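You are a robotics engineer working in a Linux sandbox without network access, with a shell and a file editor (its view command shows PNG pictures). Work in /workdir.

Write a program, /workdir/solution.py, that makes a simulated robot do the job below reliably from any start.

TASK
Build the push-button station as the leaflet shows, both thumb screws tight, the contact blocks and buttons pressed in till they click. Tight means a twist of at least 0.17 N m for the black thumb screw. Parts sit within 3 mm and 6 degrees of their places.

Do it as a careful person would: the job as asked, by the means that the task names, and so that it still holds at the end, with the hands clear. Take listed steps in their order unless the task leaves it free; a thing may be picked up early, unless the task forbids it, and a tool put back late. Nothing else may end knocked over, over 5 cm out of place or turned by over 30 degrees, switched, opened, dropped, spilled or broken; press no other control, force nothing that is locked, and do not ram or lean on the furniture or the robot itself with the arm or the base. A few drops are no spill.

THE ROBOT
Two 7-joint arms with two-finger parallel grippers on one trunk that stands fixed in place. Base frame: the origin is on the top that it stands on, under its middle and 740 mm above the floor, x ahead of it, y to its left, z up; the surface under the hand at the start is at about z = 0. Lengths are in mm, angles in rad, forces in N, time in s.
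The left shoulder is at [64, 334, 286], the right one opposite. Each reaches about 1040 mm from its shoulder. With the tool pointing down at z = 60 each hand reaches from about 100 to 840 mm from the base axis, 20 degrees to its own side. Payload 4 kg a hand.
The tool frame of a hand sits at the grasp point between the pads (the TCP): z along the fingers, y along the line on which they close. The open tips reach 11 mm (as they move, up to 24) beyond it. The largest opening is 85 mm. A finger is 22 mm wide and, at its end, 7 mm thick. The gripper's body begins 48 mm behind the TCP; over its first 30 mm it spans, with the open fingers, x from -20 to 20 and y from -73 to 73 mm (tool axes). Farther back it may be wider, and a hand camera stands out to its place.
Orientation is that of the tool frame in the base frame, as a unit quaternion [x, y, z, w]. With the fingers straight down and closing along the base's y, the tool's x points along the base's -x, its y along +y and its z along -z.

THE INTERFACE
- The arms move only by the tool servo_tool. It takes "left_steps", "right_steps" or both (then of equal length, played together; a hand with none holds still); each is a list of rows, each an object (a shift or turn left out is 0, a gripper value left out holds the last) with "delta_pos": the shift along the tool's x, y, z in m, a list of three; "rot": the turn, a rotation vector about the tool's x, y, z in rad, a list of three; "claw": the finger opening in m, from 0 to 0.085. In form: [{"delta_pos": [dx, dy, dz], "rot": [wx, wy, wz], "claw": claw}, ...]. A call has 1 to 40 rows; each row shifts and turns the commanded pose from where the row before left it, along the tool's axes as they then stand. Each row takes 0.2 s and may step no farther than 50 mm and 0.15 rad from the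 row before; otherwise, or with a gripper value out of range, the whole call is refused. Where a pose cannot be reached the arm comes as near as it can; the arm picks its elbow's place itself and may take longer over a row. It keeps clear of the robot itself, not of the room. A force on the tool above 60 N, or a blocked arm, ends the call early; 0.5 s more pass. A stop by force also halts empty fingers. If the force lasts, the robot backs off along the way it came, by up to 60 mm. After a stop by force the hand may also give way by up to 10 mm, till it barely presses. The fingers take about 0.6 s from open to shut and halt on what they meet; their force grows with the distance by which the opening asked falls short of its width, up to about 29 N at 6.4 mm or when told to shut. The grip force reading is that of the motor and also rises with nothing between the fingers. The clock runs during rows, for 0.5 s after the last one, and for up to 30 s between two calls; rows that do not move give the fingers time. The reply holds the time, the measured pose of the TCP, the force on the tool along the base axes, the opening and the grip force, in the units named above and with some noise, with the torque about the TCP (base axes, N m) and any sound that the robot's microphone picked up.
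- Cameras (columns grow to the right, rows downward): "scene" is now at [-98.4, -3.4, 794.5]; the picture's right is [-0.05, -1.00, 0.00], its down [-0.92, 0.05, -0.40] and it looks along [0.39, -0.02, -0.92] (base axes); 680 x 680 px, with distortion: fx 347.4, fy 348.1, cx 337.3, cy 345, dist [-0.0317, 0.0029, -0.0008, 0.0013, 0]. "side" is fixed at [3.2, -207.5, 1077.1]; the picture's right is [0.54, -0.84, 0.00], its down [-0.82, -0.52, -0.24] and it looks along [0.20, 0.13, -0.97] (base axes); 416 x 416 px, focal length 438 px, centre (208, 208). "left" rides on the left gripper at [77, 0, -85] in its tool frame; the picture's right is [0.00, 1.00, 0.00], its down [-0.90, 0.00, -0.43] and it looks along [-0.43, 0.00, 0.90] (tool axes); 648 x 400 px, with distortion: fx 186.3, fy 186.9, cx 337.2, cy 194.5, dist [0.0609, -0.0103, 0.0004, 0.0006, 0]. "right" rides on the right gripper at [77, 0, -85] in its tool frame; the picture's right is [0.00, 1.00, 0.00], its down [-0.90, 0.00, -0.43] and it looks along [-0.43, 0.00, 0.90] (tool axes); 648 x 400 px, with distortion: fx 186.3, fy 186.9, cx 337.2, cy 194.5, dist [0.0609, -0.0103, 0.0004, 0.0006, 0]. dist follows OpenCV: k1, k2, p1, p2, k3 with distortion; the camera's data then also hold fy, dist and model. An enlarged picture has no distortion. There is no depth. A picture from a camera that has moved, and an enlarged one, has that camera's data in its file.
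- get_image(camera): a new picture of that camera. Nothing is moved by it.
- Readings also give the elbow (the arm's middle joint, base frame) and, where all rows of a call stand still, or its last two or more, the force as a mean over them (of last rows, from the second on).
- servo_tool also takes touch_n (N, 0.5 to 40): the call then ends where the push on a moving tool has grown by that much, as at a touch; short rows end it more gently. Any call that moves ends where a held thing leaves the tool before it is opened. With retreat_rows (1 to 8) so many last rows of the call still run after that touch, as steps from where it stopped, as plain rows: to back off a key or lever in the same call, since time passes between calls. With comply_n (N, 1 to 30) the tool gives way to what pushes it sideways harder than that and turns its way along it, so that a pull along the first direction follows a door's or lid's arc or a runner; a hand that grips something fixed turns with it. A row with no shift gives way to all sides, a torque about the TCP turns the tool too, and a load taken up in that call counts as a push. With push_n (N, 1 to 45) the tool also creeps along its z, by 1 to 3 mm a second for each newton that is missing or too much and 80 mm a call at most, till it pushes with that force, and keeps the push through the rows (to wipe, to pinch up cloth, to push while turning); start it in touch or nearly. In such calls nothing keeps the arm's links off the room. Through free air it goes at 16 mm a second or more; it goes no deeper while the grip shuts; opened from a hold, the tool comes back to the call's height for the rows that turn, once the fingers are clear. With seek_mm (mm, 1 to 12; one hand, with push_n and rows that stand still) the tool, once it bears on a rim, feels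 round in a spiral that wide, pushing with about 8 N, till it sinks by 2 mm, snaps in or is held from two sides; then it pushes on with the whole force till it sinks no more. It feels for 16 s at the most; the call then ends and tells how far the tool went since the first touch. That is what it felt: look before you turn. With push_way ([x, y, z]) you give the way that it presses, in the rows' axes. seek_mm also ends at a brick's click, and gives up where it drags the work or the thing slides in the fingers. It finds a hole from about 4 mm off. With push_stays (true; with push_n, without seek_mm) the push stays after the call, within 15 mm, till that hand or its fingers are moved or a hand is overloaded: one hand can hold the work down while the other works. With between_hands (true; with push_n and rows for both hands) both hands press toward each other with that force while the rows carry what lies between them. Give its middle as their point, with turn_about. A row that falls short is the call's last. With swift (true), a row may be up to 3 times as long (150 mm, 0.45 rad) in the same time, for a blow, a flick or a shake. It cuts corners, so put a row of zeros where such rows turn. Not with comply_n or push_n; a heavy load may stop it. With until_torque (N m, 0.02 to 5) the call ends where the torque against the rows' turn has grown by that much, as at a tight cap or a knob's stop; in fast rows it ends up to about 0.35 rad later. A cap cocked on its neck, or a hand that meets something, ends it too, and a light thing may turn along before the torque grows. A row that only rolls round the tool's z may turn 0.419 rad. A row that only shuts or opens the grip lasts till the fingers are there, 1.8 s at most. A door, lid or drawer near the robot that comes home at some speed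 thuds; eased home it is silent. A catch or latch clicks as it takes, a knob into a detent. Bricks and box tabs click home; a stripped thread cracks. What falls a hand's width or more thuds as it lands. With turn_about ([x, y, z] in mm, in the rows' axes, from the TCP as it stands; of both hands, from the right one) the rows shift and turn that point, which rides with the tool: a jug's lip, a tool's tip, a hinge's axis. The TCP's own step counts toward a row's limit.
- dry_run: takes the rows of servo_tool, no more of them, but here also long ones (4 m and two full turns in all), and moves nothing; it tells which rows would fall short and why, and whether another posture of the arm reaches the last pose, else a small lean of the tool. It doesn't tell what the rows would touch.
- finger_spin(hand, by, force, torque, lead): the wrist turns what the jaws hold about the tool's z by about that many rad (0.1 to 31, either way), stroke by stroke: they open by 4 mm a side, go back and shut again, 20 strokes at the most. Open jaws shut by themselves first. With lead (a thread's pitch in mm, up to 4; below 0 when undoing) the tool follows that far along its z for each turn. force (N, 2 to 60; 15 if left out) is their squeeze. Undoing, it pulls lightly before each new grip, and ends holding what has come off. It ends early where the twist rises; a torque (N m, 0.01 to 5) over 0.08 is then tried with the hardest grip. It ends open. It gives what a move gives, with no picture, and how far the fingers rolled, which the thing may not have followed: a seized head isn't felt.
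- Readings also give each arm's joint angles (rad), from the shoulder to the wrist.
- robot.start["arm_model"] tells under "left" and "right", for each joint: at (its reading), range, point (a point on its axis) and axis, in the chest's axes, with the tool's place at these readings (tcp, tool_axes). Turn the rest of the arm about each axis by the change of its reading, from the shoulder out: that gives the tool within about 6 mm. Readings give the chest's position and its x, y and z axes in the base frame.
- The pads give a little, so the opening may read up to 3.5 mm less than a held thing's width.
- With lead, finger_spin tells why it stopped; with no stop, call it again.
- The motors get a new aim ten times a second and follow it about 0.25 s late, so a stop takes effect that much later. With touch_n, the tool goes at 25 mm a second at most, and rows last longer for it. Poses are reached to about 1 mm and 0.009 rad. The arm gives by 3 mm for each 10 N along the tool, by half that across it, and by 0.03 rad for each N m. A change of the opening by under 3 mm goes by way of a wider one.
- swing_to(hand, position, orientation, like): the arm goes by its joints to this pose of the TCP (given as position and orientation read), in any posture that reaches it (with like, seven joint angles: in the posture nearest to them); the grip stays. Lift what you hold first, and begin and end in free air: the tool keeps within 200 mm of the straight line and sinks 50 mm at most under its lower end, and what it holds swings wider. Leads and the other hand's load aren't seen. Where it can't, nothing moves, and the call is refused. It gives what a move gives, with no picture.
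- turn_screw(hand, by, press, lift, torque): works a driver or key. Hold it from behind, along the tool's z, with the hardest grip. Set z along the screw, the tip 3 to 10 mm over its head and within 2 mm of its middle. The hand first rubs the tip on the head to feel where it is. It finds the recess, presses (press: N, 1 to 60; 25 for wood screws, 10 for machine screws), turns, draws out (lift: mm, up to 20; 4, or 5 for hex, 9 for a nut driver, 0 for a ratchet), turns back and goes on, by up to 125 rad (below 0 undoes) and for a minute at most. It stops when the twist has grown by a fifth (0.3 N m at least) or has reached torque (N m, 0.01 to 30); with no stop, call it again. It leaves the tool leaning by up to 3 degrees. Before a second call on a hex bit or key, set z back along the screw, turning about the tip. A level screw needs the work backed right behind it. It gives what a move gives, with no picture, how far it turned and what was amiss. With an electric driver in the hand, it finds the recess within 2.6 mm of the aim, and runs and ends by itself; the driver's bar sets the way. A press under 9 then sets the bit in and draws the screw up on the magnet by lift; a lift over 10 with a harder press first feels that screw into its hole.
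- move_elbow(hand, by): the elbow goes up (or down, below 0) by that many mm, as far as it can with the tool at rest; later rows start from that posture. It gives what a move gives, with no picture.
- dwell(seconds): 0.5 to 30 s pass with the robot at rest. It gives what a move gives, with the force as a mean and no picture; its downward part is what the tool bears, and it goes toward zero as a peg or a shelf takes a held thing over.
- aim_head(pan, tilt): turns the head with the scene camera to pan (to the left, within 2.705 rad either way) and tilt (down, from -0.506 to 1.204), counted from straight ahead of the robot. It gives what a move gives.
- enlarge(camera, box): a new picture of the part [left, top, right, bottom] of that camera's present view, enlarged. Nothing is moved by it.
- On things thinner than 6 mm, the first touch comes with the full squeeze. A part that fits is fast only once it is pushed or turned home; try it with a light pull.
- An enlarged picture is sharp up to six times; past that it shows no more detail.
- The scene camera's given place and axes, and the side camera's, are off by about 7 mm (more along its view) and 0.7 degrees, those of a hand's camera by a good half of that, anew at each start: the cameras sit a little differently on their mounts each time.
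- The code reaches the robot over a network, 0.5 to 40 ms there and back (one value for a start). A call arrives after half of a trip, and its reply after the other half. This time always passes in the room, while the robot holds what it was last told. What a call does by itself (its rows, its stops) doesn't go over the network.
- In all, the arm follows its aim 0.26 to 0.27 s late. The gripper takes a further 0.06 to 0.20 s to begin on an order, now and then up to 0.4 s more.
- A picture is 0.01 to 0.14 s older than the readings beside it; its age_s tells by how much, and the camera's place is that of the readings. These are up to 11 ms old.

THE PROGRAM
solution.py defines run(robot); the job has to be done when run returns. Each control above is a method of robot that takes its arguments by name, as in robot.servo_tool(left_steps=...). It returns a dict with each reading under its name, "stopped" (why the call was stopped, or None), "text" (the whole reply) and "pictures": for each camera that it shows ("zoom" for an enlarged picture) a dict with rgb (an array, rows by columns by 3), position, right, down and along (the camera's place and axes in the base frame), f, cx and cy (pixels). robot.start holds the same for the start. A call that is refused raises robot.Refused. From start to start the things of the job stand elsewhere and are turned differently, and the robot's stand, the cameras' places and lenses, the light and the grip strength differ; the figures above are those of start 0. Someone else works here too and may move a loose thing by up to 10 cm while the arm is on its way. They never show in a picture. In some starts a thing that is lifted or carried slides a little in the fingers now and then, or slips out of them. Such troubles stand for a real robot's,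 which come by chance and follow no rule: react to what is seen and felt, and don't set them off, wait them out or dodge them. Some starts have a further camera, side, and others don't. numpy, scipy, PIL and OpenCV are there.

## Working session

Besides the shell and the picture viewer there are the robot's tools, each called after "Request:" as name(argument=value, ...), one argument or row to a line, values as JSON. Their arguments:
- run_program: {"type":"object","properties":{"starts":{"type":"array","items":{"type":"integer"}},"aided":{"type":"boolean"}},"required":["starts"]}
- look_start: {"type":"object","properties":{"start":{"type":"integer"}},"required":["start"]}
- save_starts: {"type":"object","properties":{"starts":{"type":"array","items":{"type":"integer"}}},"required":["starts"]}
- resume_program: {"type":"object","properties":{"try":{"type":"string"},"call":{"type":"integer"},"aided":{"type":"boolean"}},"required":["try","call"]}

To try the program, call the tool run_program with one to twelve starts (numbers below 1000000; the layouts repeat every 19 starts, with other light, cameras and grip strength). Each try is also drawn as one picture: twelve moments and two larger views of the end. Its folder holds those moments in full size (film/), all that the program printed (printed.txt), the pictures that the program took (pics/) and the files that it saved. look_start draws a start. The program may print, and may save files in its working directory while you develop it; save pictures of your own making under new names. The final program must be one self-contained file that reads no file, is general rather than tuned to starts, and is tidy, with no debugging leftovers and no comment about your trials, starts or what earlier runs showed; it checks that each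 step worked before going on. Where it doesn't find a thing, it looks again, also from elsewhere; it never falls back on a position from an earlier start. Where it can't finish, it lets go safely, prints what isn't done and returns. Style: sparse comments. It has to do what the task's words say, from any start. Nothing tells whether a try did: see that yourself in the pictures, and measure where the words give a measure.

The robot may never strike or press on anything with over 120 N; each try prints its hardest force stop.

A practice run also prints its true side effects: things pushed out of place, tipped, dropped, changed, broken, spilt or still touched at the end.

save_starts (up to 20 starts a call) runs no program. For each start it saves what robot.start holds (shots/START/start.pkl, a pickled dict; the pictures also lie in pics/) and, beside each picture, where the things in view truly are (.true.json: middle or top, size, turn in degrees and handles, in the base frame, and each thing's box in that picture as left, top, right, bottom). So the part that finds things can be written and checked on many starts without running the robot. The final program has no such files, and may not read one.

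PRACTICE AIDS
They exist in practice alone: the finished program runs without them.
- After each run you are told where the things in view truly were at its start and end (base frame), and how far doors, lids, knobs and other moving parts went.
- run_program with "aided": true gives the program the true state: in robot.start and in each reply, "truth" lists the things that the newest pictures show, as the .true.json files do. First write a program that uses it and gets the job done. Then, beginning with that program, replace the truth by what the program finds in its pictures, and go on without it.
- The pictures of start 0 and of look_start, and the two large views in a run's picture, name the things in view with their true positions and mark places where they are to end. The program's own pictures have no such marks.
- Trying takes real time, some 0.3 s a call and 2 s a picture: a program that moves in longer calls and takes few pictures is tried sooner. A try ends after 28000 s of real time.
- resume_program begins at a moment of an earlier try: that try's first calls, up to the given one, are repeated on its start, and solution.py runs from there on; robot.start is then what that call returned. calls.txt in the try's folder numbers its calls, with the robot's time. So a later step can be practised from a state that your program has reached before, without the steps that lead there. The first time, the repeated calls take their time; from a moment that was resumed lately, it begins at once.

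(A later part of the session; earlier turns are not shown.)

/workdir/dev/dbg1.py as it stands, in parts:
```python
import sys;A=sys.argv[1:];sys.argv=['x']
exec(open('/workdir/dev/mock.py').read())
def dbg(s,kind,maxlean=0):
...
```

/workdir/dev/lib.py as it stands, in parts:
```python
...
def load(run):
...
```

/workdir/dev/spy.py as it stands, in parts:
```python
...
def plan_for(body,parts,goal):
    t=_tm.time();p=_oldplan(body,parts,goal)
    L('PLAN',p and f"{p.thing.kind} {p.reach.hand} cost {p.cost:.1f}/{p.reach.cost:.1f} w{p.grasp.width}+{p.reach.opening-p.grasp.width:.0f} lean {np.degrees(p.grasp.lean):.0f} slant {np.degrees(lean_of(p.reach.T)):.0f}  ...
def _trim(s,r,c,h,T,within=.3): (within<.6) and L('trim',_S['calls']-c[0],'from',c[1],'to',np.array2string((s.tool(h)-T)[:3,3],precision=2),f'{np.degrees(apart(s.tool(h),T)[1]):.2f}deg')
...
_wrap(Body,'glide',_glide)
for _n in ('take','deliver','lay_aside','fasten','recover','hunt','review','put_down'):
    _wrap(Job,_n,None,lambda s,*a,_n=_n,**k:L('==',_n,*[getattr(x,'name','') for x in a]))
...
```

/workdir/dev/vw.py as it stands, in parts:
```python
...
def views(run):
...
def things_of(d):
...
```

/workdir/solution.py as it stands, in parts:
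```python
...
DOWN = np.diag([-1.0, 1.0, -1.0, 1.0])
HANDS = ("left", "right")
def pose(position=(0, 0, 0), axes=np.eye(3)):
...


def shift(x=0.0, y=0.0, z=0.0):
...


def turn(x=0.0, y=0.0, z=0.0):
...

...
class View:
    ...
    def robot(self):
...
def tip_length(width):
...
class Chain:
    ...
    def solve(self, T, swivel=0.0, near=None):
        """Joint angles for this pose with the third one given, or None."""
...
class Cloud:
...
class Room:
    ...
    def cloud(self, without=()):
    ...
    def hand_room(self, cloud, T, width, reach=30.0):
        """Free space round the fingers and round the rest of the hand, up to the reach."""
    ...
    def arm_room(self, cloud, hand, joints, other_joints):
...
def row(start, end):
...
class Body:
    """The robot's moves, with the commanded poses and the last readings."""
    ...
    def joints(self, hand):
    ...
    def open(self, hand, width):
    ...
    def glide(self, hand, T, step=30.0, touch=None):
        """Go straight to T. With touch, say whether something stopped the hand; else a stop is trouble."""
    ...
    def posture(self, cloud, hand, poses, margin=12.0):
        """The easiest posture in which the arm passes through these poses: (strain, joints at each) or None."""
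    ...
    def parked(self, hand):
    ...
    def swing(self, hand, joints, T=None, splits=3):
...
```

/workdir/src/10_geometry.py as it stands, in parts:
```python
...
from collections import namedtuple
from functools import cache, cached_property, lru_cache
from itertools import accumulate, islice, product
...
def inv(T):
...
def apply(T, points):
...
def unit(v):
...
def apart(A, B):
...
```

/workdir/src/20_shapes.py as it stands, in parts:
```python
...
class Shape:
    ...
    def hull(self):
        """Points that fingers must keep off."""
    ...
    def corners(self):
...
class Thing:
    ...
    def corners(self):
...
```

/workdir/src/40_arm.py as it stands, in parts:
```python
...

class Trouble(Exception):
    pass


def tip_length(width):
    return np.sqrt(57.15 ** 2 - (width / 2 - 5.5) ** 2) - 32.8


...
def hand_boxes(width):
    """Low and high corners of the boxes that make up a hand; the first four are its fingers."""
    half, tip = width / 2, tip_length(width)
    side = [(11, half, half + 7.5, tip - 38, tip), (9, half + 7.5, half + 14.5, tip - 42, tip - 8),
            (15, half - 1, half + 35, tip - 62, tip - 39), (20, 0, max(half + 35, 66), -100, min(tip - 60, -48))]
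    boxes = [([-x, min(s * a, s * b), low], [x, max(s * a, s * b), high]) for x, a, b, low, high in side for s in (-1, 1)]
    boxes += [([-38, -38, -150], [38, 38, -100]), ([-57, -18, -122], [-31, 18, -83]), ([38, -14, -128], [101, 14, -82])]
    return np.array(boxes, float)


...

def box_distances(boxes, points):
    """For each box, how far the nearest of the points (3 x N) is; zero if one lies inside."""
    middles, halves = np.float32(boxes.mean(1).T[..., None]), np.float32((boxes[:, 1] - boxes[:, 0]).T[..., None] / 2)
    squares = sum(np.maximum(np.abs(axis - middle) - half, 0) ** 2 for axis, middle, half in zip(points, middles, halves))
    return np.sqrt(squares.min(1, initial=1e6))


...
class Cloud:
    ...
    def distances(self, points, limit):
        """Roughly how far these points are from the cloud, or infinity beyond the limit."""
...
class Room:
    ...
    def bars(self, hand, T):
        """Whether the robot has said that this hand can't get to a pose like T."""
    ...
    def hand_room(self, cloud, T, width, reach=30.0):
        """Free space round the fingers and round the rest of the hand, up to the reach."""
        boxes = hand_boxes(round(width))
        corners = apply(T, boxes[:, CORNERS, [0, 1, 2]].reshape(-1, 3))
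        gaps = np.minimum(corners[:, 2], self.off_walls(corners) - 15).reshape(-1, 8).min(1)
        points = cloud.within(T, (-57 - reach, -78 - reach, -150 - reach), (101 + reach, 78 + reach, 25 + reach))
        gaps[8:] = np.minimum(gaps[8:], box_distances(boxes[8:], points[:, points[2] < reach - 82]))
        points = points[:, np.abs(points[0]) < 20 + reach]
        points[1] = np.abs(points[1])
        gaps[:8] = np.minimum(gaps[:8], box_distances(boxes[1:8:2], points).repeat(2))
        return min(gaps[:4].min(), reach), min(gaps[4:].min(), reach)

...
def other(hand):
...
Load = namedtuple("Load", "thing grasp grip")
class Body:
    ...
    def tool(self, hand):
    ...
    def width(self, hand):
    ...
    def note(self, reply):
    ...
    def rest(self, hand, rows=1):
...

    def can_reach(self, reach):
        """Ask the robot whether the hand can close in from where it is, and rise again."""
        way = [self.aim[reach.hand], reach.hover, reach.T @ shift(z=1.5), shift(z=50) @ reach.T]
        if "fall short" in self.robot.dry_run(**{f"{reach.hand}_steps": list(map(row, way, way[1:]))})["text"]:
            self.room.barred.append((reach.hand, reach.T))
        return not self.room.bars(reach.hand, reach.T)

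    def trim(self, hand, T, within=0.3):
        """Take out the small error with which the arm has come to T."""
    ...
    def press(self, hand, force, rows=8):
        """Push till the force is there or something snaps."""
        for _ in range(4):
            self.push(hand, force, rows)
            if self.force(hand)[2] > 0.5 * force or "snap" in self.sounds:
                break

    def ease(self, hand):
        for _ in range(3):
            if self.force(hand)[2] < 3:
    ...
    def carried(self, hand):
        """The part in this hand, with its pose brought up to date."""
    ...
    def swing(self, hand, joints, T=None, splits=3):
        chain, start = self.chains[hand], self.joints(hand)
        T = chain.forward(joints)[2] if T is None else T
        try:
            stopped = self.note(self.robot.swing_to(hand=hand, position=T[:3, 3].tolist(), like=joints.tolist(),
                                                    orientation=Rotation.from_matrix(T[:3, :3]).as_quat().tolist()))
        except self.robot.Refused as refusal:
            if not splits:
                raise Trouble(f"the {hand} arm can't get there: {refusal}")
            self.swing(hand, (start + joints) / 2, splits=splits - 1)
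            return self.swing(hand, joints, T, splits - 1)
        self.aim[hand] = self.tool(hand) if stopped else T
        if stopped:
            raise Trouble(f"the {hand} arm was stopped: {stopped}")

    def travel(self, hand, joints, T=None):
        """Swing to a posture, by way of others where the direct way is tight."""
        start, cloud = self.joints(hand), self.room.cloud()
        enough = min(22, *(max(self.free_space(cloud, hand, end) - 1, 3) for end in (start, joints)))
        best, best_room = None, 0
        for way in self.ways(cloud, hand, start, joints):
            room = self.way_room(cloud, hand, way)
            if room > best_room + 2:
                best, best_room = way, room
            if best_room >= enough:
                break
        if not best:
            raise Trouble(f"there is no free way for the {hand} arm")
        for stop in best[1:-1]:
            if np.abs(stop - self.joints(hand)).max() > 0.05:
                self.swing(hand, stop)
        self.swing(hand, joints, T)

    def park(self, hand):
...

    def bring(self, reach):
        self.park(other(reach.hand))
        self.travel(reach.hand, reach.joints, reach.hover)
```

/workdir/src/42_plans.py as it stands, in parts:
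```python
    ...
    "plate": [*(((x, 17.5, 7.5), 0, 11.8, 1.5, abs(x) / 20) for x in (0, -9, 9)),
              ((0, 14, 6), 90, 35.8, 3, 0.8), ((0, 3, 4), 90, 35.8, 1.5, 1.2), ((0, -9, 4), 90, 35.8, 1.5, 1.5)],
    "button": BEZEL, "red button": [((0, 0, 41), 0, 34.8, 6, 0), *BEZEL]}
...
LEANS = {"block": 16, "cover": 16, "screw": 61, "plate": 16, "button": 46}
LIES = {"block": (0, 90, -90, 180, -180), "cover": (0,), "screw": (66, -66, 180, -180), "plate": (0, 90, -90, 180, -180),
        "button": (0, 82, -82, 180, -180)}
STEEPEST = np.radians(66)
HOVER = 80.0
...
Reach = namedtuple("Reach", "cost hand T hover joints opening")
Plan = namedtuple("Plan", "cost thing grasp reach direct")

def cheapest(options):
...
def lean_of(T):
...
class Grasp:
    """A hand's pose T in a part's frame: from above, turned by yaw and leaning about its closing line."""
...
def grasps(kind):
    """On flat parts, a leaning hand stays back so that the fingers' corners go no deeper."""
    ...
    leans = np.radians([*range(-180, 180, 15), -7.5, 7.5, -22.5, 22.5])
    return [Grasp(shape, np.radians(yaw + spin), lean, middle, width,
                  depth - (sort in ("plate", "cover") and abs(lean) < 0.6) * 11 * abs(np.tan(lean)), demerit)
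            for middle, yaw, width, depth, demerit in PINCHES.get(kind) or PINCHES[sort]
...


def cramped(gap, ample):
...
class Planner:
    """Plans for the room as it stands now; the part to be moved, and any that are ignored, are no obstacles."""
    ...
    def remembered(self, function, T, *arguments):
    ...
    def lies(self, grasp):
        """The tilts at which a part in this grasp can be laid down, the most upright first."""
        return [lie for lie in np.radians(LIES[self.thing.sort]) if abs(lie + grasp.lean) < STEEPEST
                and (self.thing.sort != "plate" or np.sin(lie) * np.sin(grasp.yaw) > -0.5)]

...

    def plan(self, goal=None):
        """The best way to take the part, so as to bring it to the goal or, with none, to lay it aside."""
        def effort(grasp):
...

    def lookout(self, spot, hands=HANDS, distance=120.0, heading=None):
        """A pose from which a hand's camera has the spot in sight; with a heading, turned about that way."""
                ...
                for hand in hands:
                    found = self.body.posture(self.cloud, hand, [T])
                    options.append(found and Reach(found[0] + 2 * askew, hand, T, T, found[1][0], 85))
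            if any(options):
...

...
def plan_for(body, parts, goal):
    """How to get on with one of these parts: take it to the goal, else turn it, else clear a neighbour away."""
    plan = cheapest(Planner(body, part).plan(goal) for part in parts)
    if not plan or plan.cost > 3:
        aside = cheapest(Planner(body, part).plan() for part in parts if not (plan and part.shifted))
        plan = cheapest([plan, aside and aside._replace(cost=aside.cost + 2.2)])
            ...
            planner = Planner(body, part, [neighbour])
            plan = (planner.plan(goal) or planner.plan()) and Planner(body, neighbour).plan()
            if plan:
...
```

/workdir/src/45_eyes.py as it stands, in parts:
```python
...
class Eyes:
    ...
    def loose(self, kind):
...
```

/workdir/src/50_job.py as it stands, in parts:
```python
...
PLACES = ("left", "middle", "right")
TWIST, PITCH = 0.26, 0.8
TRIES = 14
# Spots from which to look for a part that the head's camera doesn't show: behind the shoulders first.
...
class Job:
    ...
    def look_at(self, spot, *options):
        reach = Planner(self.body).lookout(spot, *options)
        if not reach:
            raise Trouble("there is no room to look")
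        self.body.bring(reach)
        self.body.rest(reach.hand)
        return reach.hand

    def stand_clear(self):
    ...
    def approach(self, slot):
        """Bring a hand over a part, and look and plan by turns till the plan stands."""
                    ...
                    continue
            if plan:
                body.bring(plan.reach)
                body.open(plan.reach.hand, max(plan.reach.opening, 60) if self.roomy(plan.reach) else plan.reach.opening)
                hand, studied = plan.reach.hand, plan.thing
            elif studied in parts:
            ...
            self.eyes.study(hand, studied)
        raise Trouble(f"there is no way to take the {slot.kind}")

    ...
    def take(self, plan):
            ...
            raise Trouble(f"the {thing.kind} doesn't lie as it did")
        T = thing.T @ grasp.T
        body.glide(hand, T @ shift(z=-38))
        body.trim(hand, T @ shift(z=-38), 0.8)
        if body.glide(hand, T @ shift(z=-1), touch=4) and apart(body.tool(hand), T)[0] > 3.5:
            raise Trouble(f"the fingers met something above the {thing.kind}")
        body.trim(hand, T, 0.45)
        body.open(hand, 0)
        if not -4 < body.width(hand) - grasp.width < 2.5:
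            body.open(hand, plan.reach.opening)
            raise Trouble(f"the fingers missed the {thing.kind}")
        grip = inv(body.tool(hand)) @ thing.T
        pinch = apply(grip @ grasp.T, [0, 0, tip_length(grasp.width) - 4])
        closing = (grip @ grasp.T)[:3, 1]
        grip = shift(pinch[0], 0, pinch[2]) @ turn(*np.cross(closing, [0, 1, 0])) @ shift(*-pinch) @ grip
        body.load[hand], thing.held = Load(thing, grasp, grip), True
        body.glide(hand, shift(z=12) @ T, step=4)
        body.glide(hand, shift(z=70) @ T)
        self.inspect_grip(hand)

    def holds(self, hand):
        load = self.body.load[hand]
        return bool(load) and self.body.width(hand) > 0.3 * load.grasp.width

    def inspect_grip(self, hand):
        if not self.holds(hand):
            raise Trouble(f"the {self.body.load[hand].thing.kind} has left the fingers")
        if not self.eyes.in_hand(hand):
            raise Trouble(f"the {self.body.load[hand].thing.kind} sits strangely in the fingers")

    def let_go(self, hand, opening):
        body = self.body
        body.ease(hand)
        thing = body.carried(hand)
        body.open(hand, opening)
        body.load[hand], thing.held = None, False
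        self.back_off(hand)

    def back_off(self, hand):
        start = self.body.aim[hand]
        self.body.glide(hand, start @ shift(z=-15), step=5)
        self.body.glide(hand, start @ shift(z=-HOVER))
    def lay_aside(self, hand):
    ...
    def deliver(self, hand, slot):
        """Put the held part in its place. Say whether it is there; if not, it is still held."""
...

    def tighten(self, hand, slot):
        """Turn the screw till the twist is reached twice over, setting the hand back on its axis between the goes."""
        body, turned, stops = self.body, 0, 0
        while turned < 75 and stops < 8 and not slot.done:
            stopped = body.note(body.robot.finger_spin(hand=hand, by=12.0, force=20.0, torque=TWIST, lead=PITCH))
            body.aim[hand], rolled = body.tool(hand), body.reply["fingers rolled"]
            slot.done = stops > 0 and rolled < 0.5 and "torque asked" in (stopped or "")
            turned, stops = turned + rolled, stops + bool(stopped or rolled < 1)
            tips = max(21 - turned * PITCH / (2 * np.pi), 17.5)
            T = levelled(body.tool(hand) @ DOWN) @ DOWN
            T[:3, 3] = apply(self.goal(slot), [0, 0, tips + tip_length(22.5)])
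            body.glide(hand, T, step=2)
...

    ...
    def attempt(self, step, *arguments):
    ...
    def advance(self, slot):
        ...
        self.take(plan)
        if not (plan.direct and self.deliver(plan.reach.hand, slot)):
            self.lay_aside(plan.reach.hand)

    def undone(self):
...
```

```bash
cd /workdir; cat src/*.py > solution.py; cat >> solution.py <<'EOF'

import pickle
np.set_printoptions(precision=1,suppress=True,linewidth=200)
def run(robot):
    b=Body(robot);out=[]
    for h in HANDS: b.glide(h,shift(-40,0,max(400-b.aim[h][2,3],20))@b.aim[h])
    for h in HANDS: b.swing(h,b.parked(h))
    h='right';ch=b.chains[h]
    def ok(G,h='right'):
        t=robot.dry_run(**{h+'_steps':[row(b.aim[h],G)]})['text'];return 'every row' in t or 'another posture of the arm reaches' in t
    def bis(f,lo,hi,n=6):
        for i in range(n):
            m=(lo+hi)/2
            if ok(f(m)): hi=m
            else: lo=m
        return hi
    T=shift(280,250,160)@DOWN;b.swing(h,ch.solve(T),T)
    for w in (44,):
      b.open(h,w)
      col=Cloud(b.room.columns['left'])
      for z in (20,60,140):
        line=[]
        for yaw in np.arange(8)*np.pi/4:
            f=lambda r:shift(64,334,z)@turn(z=-0.5)@shift(r)@turn(z=yaw)@DOWN
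            r=bis(f,80,208,7);q=ch.solve(f(r))
            line.append(f"{np.degrees(yaw):.0f}:r{r:.0f} h{min(b.room.hand_room(col,f(r),w,80)):.0f} a{-99 if q is None else b.room.arm_room(col,h,q,b.joints('left')):.0f}")
        print('col',z,' | '.join(line))
    T=shift(260,0,160)@DOWN;b.swing(h,ch.solve(T),T);tr=Cloud(b.room.trunk)
    for z in (20,100):
        line=[]
        for yaw in np.arange(8)*np.pi/4:
            f=lambda r:shift(r,0,z)@turn(z=yaw)@DOWN
            r=bis(f,60,220,6);q=ch.solve(f(r))
            line.append(f"{np.degrees(yaw):.0f}:r{r:.0f} h{min(b.room.hand_room(tr,f(r),44,80)):.0f} a{-99 if q is None else b.room.arm_room(tr,h,q,b.joints('left')):.0f}")
        print('trunk',z,' | '.join(line))
    b.swing(h,b.parked(h))
    A=shift(380,0,260)@pose(axes=np.transpose([[0,0,1],[1,0,0],[0,-1,0]]))
    A[:3,1]=np.cross(A[:3,2],A[:3,0])
    cl=b.room.cloud();f=b.posture(cl,'left',[A]);print('left',f);b.swing('left',f[1][0],A)
    B0=A@turn(x=np.pi);f=b.posture(cl,'right',[B0@shift(z=-130)]);print('right',f);b.swing('right',f[1][0],B0@shift(z=-130))
    for wl,wr in((58,72),(36,24),(22,44)):
        b.open('left',wl);b.open('right',wr)
        for roll in(0,np.pi/2):
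            print('hands',wl,wr,roll,'tips',tip_length(wl)+tip_length(wr),[(x,round(bis(lambda d:B0@shift(x,0,-d)@turn(z=roll),0,128,6))) for x in(0,12,24,32,44,66)])
EOF
```

```text
(no output)
```

Request:
run_program(
  starts=[190],
  aided=true,
)

```text
start 190: the program crashed; ended at 40 s after 272 calls; force stops 0; side effects: none; picture: runs/021_start190/film.png
truly, at the start (base frame, mm): station box middle [361.0, -79.0, 25.0], turned 95.0 degrees; station cover middle [156.0, 236.0, 7.0], turned -95.0 degrees; green legend plate middle [254.0, -321.0, 22.0], turned -89.0 degrees; red legend plate middle [255.0, -389.0, 22.0], turned -89.0 degrees; blue legend plate middle [253.0, -253.0, 22.0], turned -89.0 degrees; green contact block middle [220.0, 126.0, 27.0], turned -166.0 degrees; red contact block middle [197.0, -100.0, 17.0], turned 75.0 degrees; green contact block middle [437.0, 70.0, 17.0], turned -1.0 degrees; black thumb screw middle [222.0, 313.0, 26.0], turned 139.0 degrees; black thumb screw middle [233.0, 75.0, 16.0], turned 99.0 degrees; green push button middle [150.0, -216.0, 17.0], turned -134.0 degrees; red push button middle [400.0, -421.0, 35.0], turned -84.0 degrees; blue push button middle [314.0, -373.0, 27.0], turned -135.0 degrees; button station leaflet middle [584.0, 15.0, 133.0], turned -84.0 degrees; button board middle [307.0, -320.0, 16.0], turned -89.0 degrees; contact board middle [319.0, 200.0, 13.0], turned -90.0 degrees
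truly, at the end (base frame, mm): station box middle [361.0, -79.0, 25.0], turned 95.0 degrees; station cover middle [156.0, 236.0, 7.0], turned -95.0 degrees; green legend plate middle [254.0, -321.0, 22.0], turned -89.0 degrees; red legend plate middle [255.0, -389.0, 22.0], turned -89.0 degrees; blue legend plate middle [253.0, -253.0, 22.0], turned -89.0 degrees; green contact block middle [220.0, 126.0, 27.0], turned -166.0 degrees; red contact block middle [197.0, -100.0, 17.0], turned 75.0 degrees; green contact block middle [437.0, 70.0, 17.0], turned -1.0 degrees; black thumb screw middle [222.0, 313.0, 26.0], turned 139.0 degrees; black thumb screw middle [233.0, 75.0, 16.0], turned 99.0 degrees; green push button middle [150.0, -216.0, 17.0], turned -134.0 degrees; red push button middle [400.0, -421.0, 35.0], turned -84.0 degrees; blue push button middle [314.0, -373.0, 27.0], turned -135.0 degrees
col 20 0:r151 h-2 a30 | 45:r131 h-2 a10 | 90:r121 h-2 a0 | 135:r109 h-2 a-12 | 180:r111 h-2 a-10 | 225:r109 h-2 a-12 | 270:r121 h-2 a0 | 315:r131 h-2 a10
col 60 0:r151 h0 a29 | 45:r134 h22 a12 | 90:r121 h9 a-1 | 135:r98 h0 a-24 | 180:r109 h0 a-13 | 225:r99 h0 a-23 | 270:r121 h9 a-1 | 315:r129 h21 a7
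col 140 0:r153 h0 a31 | 45:r142 h28 a20 | 90:r121 h1 a-1 | 135:r103 h0 a-19 | 180:r114 h3 a-8 | 225:r104 h0 a-18 | 270:r120 h0 a-2 | 315:r134 h24 a12
trunk 20 0:r108 h-2 a-6 | 45:r92 h-2 a-12 | 90:r105 h-2 a-8 | 135:r92 h-2 a-12 | 180:r75 h-2 a-14 | 225:r92 h-2 a-12 | 270:r105 h-2 a-8 | 315:r90 h-2 a-13
trunk 100 0:r88 h0 a24 | 45:r62 h0 a-1 | 90:r68 h0 a-99 | 135:r62 h0 a-1 | 180:r62 h0 a-1 | 225:r62 h0 a-1 | 270:r68 h0 a4 | 315:r62 h0 a-1
left None
Traceback (most recent call last):
  File "solution.py", line 2163, in run
    cl=b.room.cloud();f=b.posture(cl,'left',[A]);print('left',f);b.swing('left',f[1][0],A)
                                                                                ~^^^
TypeError: 'NoneType' object is not subscriptable
```

```bash
cd /workdir; python3 - <<'EOF'
import cv2,numpy as np,glob
a=cv2.imread('start0/pics/000_side.png');b=cv2.imread('runs/020_start193/film/'+sorted(__import__('os').listdir('runs/020_start193/film'))[0]);print(a.shape,b.shape)
s=cv2.imread('shots/0/pics/000_scene.png') if glob.glob('shots/0/pics/000_scene.png') else cv2.imread('start0/pics/000_scene.png')
o=np.hstack([cv2.resize(s[40:220,230:410],(450,450),interpolation=cv2.INTER_CUBIC),cv2.resize(s[100:280,500:680],(450,450),interpolation=cv2.INTER_CUBIC),cv2.resize(a,(450,450))]);cv2.imwrite('dev/out.png',o)
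EOF
```

```text
(416, 416, 3) (400, 640, 3)
```

View /workdir/dev/out.png

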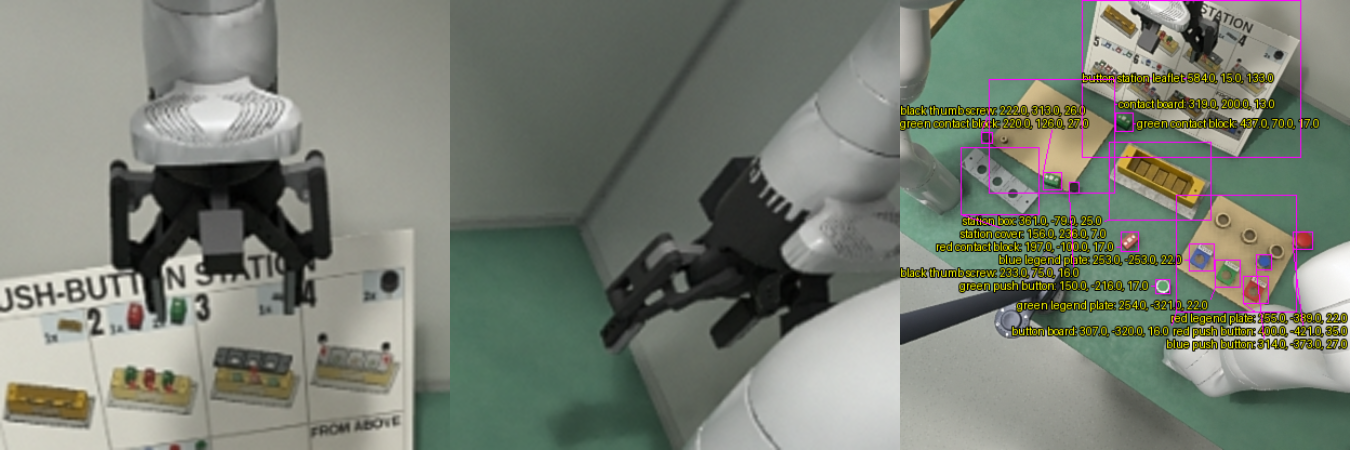

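```bash
cd /workdir; python3 - <<'EOF'
def sub(f,a,b,n=1):
    s=open(f).read(); assert s.count(a)>=1,(f,a); open(f,'w').write(s.replace(a,b,n))
A='src/40_arm.py'
sub(A,'''    boxes += [([-38, -38, -150], [38, 38, -100]), ([-57, -18, -122], [-31, 18, -83]), ([38, -14, -128], [101, 14, -82])]
''','''    boxes += [([-38, -38, -150], [38, 38, -100]), ([-57, -18, -122], [-31, 18, -83]), ([38, -14, -128], [101, 14, -82]),
              ([0, -46, -200], [77, 46, -146])]
''')
sub(A,"(-57 - reach, -78 - reach, -150 - reach)","(-57 - reach, -78 - reach, -200 - reach)")
EOF
cat > dev/t4.py <<'EOF'
exec(open('/workdir/dev/vw.py').read().split("if __name__")[0])
D=views('020_start190');d=D['views'][60]
class R: pass
r=R();r.start=D['start'];b=Body(r);b.room.table=d['edges'];b.room.things=things_of(d);cl=b.room.cloud()
print(b.chains['left'].limits.T)
for x in (250,320,390):
  for z in (200,280):
    for lean in (90,70,55):
      line=[]
      for roll in (0,90,180,270):
        for hd in (0,-25,25):
          A=shift(x,0,z)@turn(z=np.radians(-90+hd))@turn(y=-np.radians(lean))@DOWN@turn(z=np.radians(roll)+np.pi)
          f=b.posture(cl,'left',[A@shift(z=-80),A]);line.append('  - ' if not f else f'{f[0]:4.1f}')
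        line.append('|')
      print(x,z,lean,' '.join(line))
print(A)
EOF
python3 dev/t4.py
```

```text
[[-3.05 -2.2  -3.05  0.03 -3.05 -2.04 -3.05]
 [ 3.05  2.2   3.05  2.53  3.05  2.04  3.05]]
250 200 90   -   1.8   -  |   -   0.0   -  |   -   0.0   -  |   -   0.0   -  |
250 200 70   -   1.5   -  |   -   0.0   -  |   -   0.0   -  |   -   0.0   -  |
250 200 55   -   0.9   -  |   -   0.1   -  |   -   0.0   -  |   -   0.0   -  |
250 280 90   -   1.7   -  |   -   0.0   -  |   -   0.0   -  |   -   0.0   -  |
250 280 70   -   1.0   -  |   -   0.0   -  |   -   0.0   -  |   -   0.0   -  |
250 280 55  0.9  0.4   -  |  1.1  0.5   -  |  0.6  0.0   -  |  0.6  0.0   -  |
320 200 90  1.7  1.4   -  |  0.4  0.0   -  |  0.4  0.0   -  |  0.4  0.0   -  |
320 200 70   -   1.0   -  |  0.7  0.0   -  |  0.7  0.0   -  |  0.7  0.0   -  |
320 200 55  1.2  0.5   -  |  0.1  0.2   -  |  0.1  0.0   -  |  0.1  0.0   -  |
320 280 90   -   1.3   -  |  0.8  0.0   -  |  0.8  0.0   -  |  0.8  0.0   -  |
320 280 70  1.4  0.8   -  |  0.2  0.1   -  |  0.2  0.0   -  |  0.2  0.0   -  |
320 280 55  0.3  0.3   -  |  0.8  0.6   -  |  0.0  0.0   -  |  0.0  0.0   -  |
390 200 90   -   1.1   -  |  0.0  0.0   -  |  0.0  0.0   -  |  0.0  0.0   -  |
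390 200 70  1.5  0.6   -  |  0.0  0.0   -  |  0.0  0.0   -  |  0.0  0.0   -  |
390 200 55  0.8  0.5   -  |  0.3  0.4   -  |  0.0  0.0   -  |  0.0  0.0   -  |
390 280 90  1.7  0.9   -  |  0.0  0.1   -  |  0.0  0.1   -  |  0.0  0.1   -  |
390 280 70  0.9  0.6   -  |  0.0  0.3   -  |  0.0  0.0   -  |  0.0  0.0   -  |
390 280 55  0.2  0.2  0.3 |  0.8  0.7  1.2 |  0.0  0.0  0.0 |  0.0  0.0  0.0 |
[[  0.91   0.24   0.35 390.  ]
 [  0.42  -0.52  -0.74   0.  ]
 [ -0.     0.82  -0.57 280.  ]
 [  0.     0.     0.     1.  ]]
```

```bash
cd /workdir; python3 - <<'EOF'
def sub(f,a,b,n=1):
    s=open(f).read(); assert s.count(a)>=1,(f,a); open(f,'w').write(s.replace(a,b,n))
A='src/40_arm.py';P='src/42_plans.py';E='src/45_eyes.py';V='src/30_vision.py';J='src/50_job.py'
sub(A,'''class Trouble(Exception):
    pass
''','''class Trouble(Exception):
    pass


class NoWay(Trouble):
    pass
''')
sub(A,'''raise Trouble(f"the {hand} arm can't get there''','''raise NoWay(f"the {hand} arm can't get there''')
sub(A,'''raise Trouble(f"there is no free way''','''raise NoWay(f"there is no free way''')
sub(A,'''    def bring(self, reach):
        self.park(other(reach.hand))
        self.travel(reach.hand, reach.joints, reach.hover)
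''','''    def bring(self, reach, alone=True):
        """Take a hand to where it begins to close in; say whether it got there."""
        if alone:
            self.park(other(reach.hand))
        try:
            self.travel(reach.hand, reach.joints, reach.hover)
        except NoWay:
            self.room.barred.append((reach.hand, reach.T))
            return False
        return True
''')
sub(A,'''    def can_reach(self, reach):
        """Ask the robot whether the hand can close in from where it is, and rise again."""
        way = [self.aim[reach.hand], reach.hover, reach.T @ shift(z=1.5), shift(z=50) @ reach.T]
''','''    def can_reach(self, reach, rise=50):
        """Ask the robot whether the hand can close in from where it is, and rise again."""
        way = [self.aim[reach.hand], reach.hover, reach.T @ shift(z=1.5), shift(z=rise) @ reach.T]
''')
sub(A,'''def box_distances(boxes, points):''','''@cache
def hand_points(width):
    """Points all through the fingers and the front of the gripper."""
    return np.concatenate([list(product(*(np.linspace(a, b, int((b - a) / step) + 2) for a, b in zip(low, high))))
                           for (low, high), step in zip(hand_boxes(width), (4,) * 4 + (9,) * 4)])


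def box_distances(boxes, points):''')

sub(P,'''              ((0, 14, 6), 90, 35.8, 3, 0.8), ((0, 3, 4), 90, 35.8, 1.5, 1.2), ((0, -9, 4), 90, 35.8, 1.5, 1.5)],''',
'''              ((0, 14, 6), 90, 35.8, 3, 0.8), ((0, 3, 4), 90, 35.8, 1.5, 1.2), ((0, -9, 4), 90, 35.8, 1.5, 1.5),
              ((0, -13, 2.5), 90, 35.8, 1, 1.6), ((0, 0, 3), 0, 46.8, 1.5, 1.6)],''')
sub(P,'''"plate": (0, 90, -90, 180, -180),''','''"plate": (0, 180, -180),''')
sub(P,'''"cover": (0,), "screw"''','''"cover": (0, 180, -180), "screw"''')
sub(P,'''        return [lie for lie in np.radians(LIES[self.thing.sort]) if abs(lie + grasp.lean) < STEEPEST
                and (self.thing.sort != "plate" or np.sin(lie) * np.sin(grasp.yaw) > -0.5)]''','''        return [lie for lie in np.radians(LIES[self.thing.sort]) if abs(lie + grasp.lean) < STEEPEST]''')
sub(P,'''Plan = namedtuple("Plan", "cost thing grasp reach direct")''','''# What follows the grasp, its purpose, is "fit", "pass" (to the other hand) or "aside".
Plan = namedtuple("Plan", "cost thing grasp reach purpose")
Exchange = namedtuple("Exchange", "cost giver taker grasp")''')
s=open(P).read()
a=s.index('    def plan(self, goal=None):');b=s.index('    def lookout(')
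s=s[:a]+'''    def takers(self, grasp, grip):
        """Grasps from the part's top that keep clear of the hand which holds it, the best first."""
        giver, options = apply(inv(grip), hand_points(round(grasp.width + 8))), []
        for taker in grasps(self.thing.kind):
            if abs(taker.lean) < 0.3 and taker.fits:
                boxes = hand_boxes(round(taker.width + 12))
                gap = min(box_distances(boxes, apply(inv(taker.T @ shift(z=z)), giver).T).min() for z in (0, -20))
                if gap > 5:
                    options.append((taker.demerit + 3 * abs(taker.lean) + cramped(gap, 20) / 2, taker))
        return sorted(options, key=lambda option: option[0])[:6]

    def exchange(self, hand, grasp, grip):
        """The best way to pass the part to the other hand in mid-air, with the two hands facing each other."""
        def meeting(demerit, taker, spot, roll):
            across = unit(inv(grip)[:3, 2] - taker.T[:3, 2]) * (1 if hand == "right" else -1)
            ahead = unit(np.cross(across, taker.T[:3, 0]))
            part = shift(*spot) @ turn(y=roll) @ inv(pose(self.thing.shape.middle, np.c_[ahead, across, np.cross(ahead, across)]))
            if self.cloud.distances(apply(part, self.thing.shape.hull[::7]), 40).min() < 30:
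                return None
            reaches = []
            for who, T in ((hand, part @ inv(grip)), (other(hand), part @ taker.T)):
                poses = [T, T @ shift(z=-HOVER)][::1 if who == hand else -1]
                found = (min(min(self.room.hand_room(self.cloud, stop, 85)) for stop in poses) > 20
                         and not self.room.bars(who, T) and self.body.posture(self.cloud, who, poses))
                if not found:
                    return None
                reaches.append(Reach(found[0], who, T, poses[0], found[1][0], taker.width + 12))
            return Exchange(demerit + sum(reach.cost for reach in reaches) + (spot[2] - 170) / 100, *reaches, taker)

        spots = [(x, y, z) for z in (170, 220, 280) for x, y in ((380, 0), (330, 0), (380, 80), (380, -80))]
        options = (meeting(*taker, spot, roll) for taker in self.takers(grasp, grip) for spot in spots for roll in np.arange(8) * np.pi / 4)
        return cheapest(islice(filter(None, options), 8))

    def plan(self, purpose, goal=None):
        """The best way to take the part for this purpose."""
        def effort(grasp):
            T = self.thing.T @ grasp.T
            if lean_of(T) > STEEPEST or abs(T[2, 1]) > 0.55:
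                return np.inf
            if purpose == "fit":
                onward = 2.5 * abs(grasp.lean) + 0.6 * (grasp.lean != 0) if abs(np.degrees(grasp.lean)) < LEANS[self.thing.sort] else np.inf
            elif purpose == "pass":
                onward = 4 + 2.5 * (np.pi - abs(grasp.lean)) if abs(grasp.lean) > 2 else np.inf
            else:
                onward = min((4 * abs(lie) + (lie + grasp.lean) ** 2 for lie in self.lies(grasp)), default=np.inf)
            slant = 1.5 * lean_of(T) ** 2 + abs(T[2, 1]) * (self.thing.shape.symmetry == 0)
            return grasp.demerit + slant + onward

        def detour(hand, grasp):
            length, angle = apart(self.body.aim[hand], self.thing.T @ grasp.T @ shift(z=-HOVER))
            return 0.4 * min(1, length / 60 + angle / 0.5) + angle / 20 + length / 2000

        sequel = {"fit": partial(self.berth, goal=goal), "pass": self.exchange, "aside": self.siding}[purpose]
        options = [(base + detour(hand, grasp), hand, grasp) for grasp in grasps(self.thing.kind)
                   if (base := effort(grasp)) < np.inf for hand in HANDS]
        best, limit = None, np.inf
        for base, hand, grasp in sorted(options, key=lambda option: option[0]):
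            if base > limit:
                break
            T = self.thing.T @ grasp.T
            room = self.remembered(self.clearance, T, grasp.width, False) if grasp.fits else None
            reach = room and base + room[0] < (best.cost if best else np.inf) and self.reach(T, hand, grasp.width)
            if not reach or best and base + reach.cost > best.cost:
                continue
            onward = sequel(hand, grasp, inv(grasp.T))
            if onward:
                best = cheapest([best, Plan(base + reach.cost + onward.cost, self.thing, grasp, reach, purpose)])
                limit = min(limit, base + 1.5, base + reach.cost + min(onward.cost, 0.9) - 0.1)
        return best

'''+s[b:]
s=s.replace('''    plan = cheapest(Planner(body, part).plan(goal) for part in parts)
    if not plan or plan.cost > 3:
        aside = cheapest(Planner(body, part).plan() for part in parts if not (plan and part.shifted))''','''    plan = cheapest(Planner(body, part).plan("fit", goal) for part in parts)
    if not plan and parts[0].sort in ("cover", "plate"):
        plan = Planner(body, parts[0]).plan("pass")
    if not plan or plan.cost > 3 and plan.purpose == "fit":
        aside = cheapest(Planner(body, part).plan("aside") for part in parts if not (plan and part.shifted))''')
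s=s.replace('''(planner.plan(goal) or planner.plan()) and Planner(body, neighbour).plan()''','''(planner.plan("fit", goal) or planner.plan("aside")) and Planner(body, neighbour).plan("aside")''')
s=s.replace('''                    found = self.body.posture(self.cloud, hand, [T])
''','''                    found = not self.room.bars(hand, T) and self.body.posture(self.cloud, hand, [T])
''')
s=s.replace('''    return [Grasp(shape, np.radians(yaw + spin), lean, middle, width,
                  depth - (sort in ("plate", "cover") and abs(lean) < 0.6) * 11 * abs(np.tan(lean)), demerit)''','''    return [Grasp(shape, np.radians(yaw + spin), lean, middle, width,
                  depth - (sort in ("plate", "cover") and abs(np.sin(lean)) < 0.55) * 11 * abs(np.tan(lean)), demerit)''')
open(P,'w').write(s)
sub('src/10_geometry.py','from functools import cache, cached_property, lru_cache','from functools import cache, cached_property, lru_cache, partial')

s=open(J).read()
s=s.replace('''        reach = Planner(self.body).lookout(spot, *options)
        if not reach:
            raise Trouble("there is no room to look")
        self.body.bring(reach)
        self.body.rest(reach.hand)
        return reach.hand
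''','''        for _ in range(4):
            reach = Planner(self.body).lookout(spot, *options)
            if reach and self.body.bring(reach):
                self.body.rest(reach.hand)
                return reach.hand
        raise Trouble("there is no room to look")
''')
s=s.replace('''            if plan:
                body.bring(plan.reach)
''','''            if plan:
                if not body.bring(plan.reach):
                    continue
''')
s=s.replace('''        raise Trouble(f"there is no way to take the {slot.kind}")''','''        self.room.barred.clear()
        raise Trouble(f"there is no way to take the {slot.kind}")''')
a=s.index('        T = thing.T @ grasp.T\n');b=s.index('    def holds(')
s=s[:a]+'''        T = thing.T @ grasp.T
        self.grip(hand, thing, grasp, plan.reach.opening)
        body.glide(hand, shift(z=12) @ T, step=4)
        body.glide(hand, shift(z=70) @ T)
        self.inspect_grip(hand)

    def grip(self, hand, thing, grasp, opening):
        body, T = self.body, thing.T @ grasp.T
        body.glide(hand, T @ shift(z=-38))
        body.trim(hand, T @ shift(z=-38), 0.8)
        if body.glide(hand, T @ shift(z=-1), touch=4) and apart(body.tool(hand), T)[0] > 3.5:
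            raise Trouble(f"the fingers met something before the {thing.kind}")
        body.trim(hand, T, 0.45)
        body.open(hand, 0)
        if not -4 < body.width(hand) - grasp.width < 2.5:
            body.open(hand, opening)
            raise Trouble(f"the fingers missed the {thing.kind}")
        # The shutting fingers centre the part and square it up.
        grip = inv(body.tool(hand)) @ thing.T
        pinch = apply(grip @ grasp.T, [0, 0, tip_length(grasp.width) - 4])
        closing = (grip @ grasp.T)[:3, 1]
        grip = shift(pinch[0], 0, pinch[2]) @ turn(*np.cross(closing, [0, 1, 0])) @ shift(*-pinch) @ grip
        body.load[hand], thing.held = Load(thing, grasp, grip), True

    def hand_over(self, hand):
        """Pass an upturned part to the other hand; return the hand that then holds it."""
        body, taker = self.body, other(hand)
        for _ in range(5):
            thing, grasp, grip = body.load[hand]
            exchange = Planner(body, thing).exchange(hand, grasp, grip)
            if not exchange:
                break
            if not body.bring(exchange.giver):
                continue
            body.open(taker, exchange.taker.opening)
            body.carried(hand).held = False
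            try:
                arrived = body.bring(exchange.taker, alone=False)
            finally:
                thing.held = True
            if arrived and body.can_reach(exchange.taker, 0):
                self.inspect_grip(hand)
                try:
                    self.grip(taker, body.carried(hand), exchange.grasp, exchange.taker.opening)
                except Trouble:
                    self.back_off(taker)
                    raise
                body.open(hand, grasp.width + 8)
                body.load[hand] = None
                self.back_off(hand)
                self.inspect_grip(taker)
                return taker
        raise Trouble(f"there is no way to turn the {thing.kind} over")

'''+s[b:]
s=s.replace('''            body.bring(reach)
            body.rest(hand)
            body.carried(hand)
''','''            if not body.bring(reach):
                continue
            body.rest(hand)
            body.carried(hand)
''')
s=s.replace('''            body.bring(reach)
            if not body.can_reach(reach):
                continue
''','''            if not (body.bring(reach) and body.can_reach(reach)):
                continue
''')
s=s.replace('''        body.bring(reach)
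        if not body.can_reach(reach):
            return
''','''        if not (body.bring(reach) and body.can_reach(reach)):
            return
''')
s=s.replace('''        if not (plan.direct and self.deliver(plan.reach.hand, slot)):
            self.lay_aside(plan.reach.hand)
''','''        hand = self.hand_over(plan.reach.hand) if plan.purpose == "pass" else plan.reach.hand
        if plan.purpose == "aside" or not self.deliver(hand, slot):
            self.lay_aside(hand)
''')
a=s.index('    def tighten(');b=s.index('            tips = max(')
s=s[:a]+'''    def tighten(self, hand, slot):
        """Turn the screw till the twist has been reached twice, setting the hand back on its axis between the goes."""
        body, turned, stops = self.body, 0, 0
        for torque in TWISTS:
            stopped = body.note(body.robot.finger_spin(hand=hand, by=12.0, force=20.0, torque=torque, lead=PITCH))
            body.aim[hand], turned = body.tool(hand), turned + body.reply["fingers rolled"]
            stops += "torque asked" in (stopped or "")
            if stops == 2:
                slot.done = True
                return
'''+s[b:]
s=s.replace("TWIST, PITCH = 0.26, 0.8\n","PITCH = 0.8\n# The twist asked for in each go at a screw, in N m: less in the last ones, should the fingers keep slipping.\nTWISTS = (0.26,) * 6 + (0.22, 0.22, 0.2, 0.2)\n")
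open(J,'w').write(s)
sub('dev/spy.py','direct {p.direct}','{p.purpose}')
sub('dev/spy.py',"'review','put_down'","'review','put_down','hand_over'")
s=open('dev/mock.py').read()
s=s.replace("plan.direct","(plan.purpose=='fit')");open('dev/mock.py','w').write(s)
EOF
cat > dev/flip.py <<'EOF'

# dev: first turn parts over with the robot itself, then do only their slots
def _flip(job,kind):
    body=job.body;t=job.eyes.loose(kind)[0]
    slot=[s for s in job.slots if s.kind==kind][0]
    plan=job.approach(slot);job.take(plan)
    real=Planner.takers
    def takers(self,grasp,grip):
        giver,options=apply(inv(grip),hand_points(round(grasp.width+8))),[]
        for taker in grasps(self.thing.kind):
            if abs(taker.lean)>3 and taker.fits:
                gap=min(box_distances(hand_boxes(round(taker.width+12)),apply(inv(taker.T@shift(z=z)),giver).T).min() for z in(0,-20))
                if gap>5: options.append((taker.demerit+cramped(gap,20)/2,taker))
        return sorted(options,key=lambda o:o[0])[:6]
    Planner.takers=takers
    try: h=job.hand_over(plan.reach.hand)
    finally: Planner.takers=real
    job.lay_aside(h)
_prep=Job.prepare
def _prepare(self):
    _prep(self)
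    self.slots=[s for s in self.slots if s.sort=='cover' or s.kind=='red plate']
    for k in('cover','red plate'):
        if not self.attempt(_flip,self,k): self.attempt(self.recover)
Job.prepare=_prepare
def _advance(self,slot,_a=Job.advance):
    return _a(self,slot)
EOF
dev/build.sh dev/spy.py dev/flip.py; cat > dev/t4.py <<'EOF'
exec(open('/workdir/dev/vw.py').read().split("if __name__")[0])
D=views('020_start194');d=D['views'][60]
class R: pass
r=R();r.start=D['start'];b=Body(r);b.room.table=d['edges'];b.room.things=things_of(d)
for k,rest in(('cover',turn(x=np.pi)),('red plate',turn(x=np.radians(186))),('red plate',turn(y=np.pi/2)),('red plate',turn(x=-np.pi/2))):
    t=[t for t in b.room.things if t.kind==k][0];t.held=False;old=t.T;t.T=shift(450,-100,0)@turn(z=1.2)@rest;t.T[2,3]-=t.corners[:,2].min()
    t0=time.time();p=plan_for(b,[t],shift(304,-60,50)@turn(z=-1.57))
    print(k,p and (round(p.cost,1),p.purpose,p.reach.hand,p.grasp.width,p.grasp.T[:3,3],round(np.degrees(p.grasp.lean))),time.time()-t0)
    if p and p.purpose=='pass':
        e=Planner(b,t).exchange(p.reach.hand,p.grasp,inv(p.grasp.T));print('  ',e.cost,e.grasp.width,e.grasp.T[:3,3],e.grasp.lean,e.giver.T[:3,3],e.giver.T[:3,0],e.taker.T[:3,3],e.taker.T[:3,0])
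    t.T=old
EOF
python3 dev/t4.py
```

```text
2376 solution.py
cover (np.float64(8.9), 'pass', 'right', 57.8, array([-11.45,   0.  , -11.82]), 150) 2.7470695972442627
   0.9488674452589013 57.8 [22.    0.   24.54] 0.0 [386.52 -19.89 170.  ] [0.97 0.26 0.  ] [363.63  23.89 170.  ] [-0.97  0.26 -0.  ]
red plate (np.float64(6.5), 'pass', 'right', 35.8, array([  0.  ,   3.  , -17.49]), -180) 0.6408350467681885
   0.4358535701980254 11.8 [ 0.   17.5  30.35] 0.0 [380.   -22.39 173.  ] [ 0. -0. -1.] [380.    25.45 187.5 ] [1. 0. 0.]
red plate (np.float64(10.6), 'pass', 'right', 46.8, array([-17.3 ,   0.  ,  -6.99]), -120) 2.7043874263763428
   1.4216363774346203 35.8 [ 0.    3.   25.49] 0.0 [380.   -18.94 179.04] [ 0.   -0.5  -0.87] [377.    17.83 180.29] [ 1. -0.  0.]
red plate None 1.3400194644927979
```

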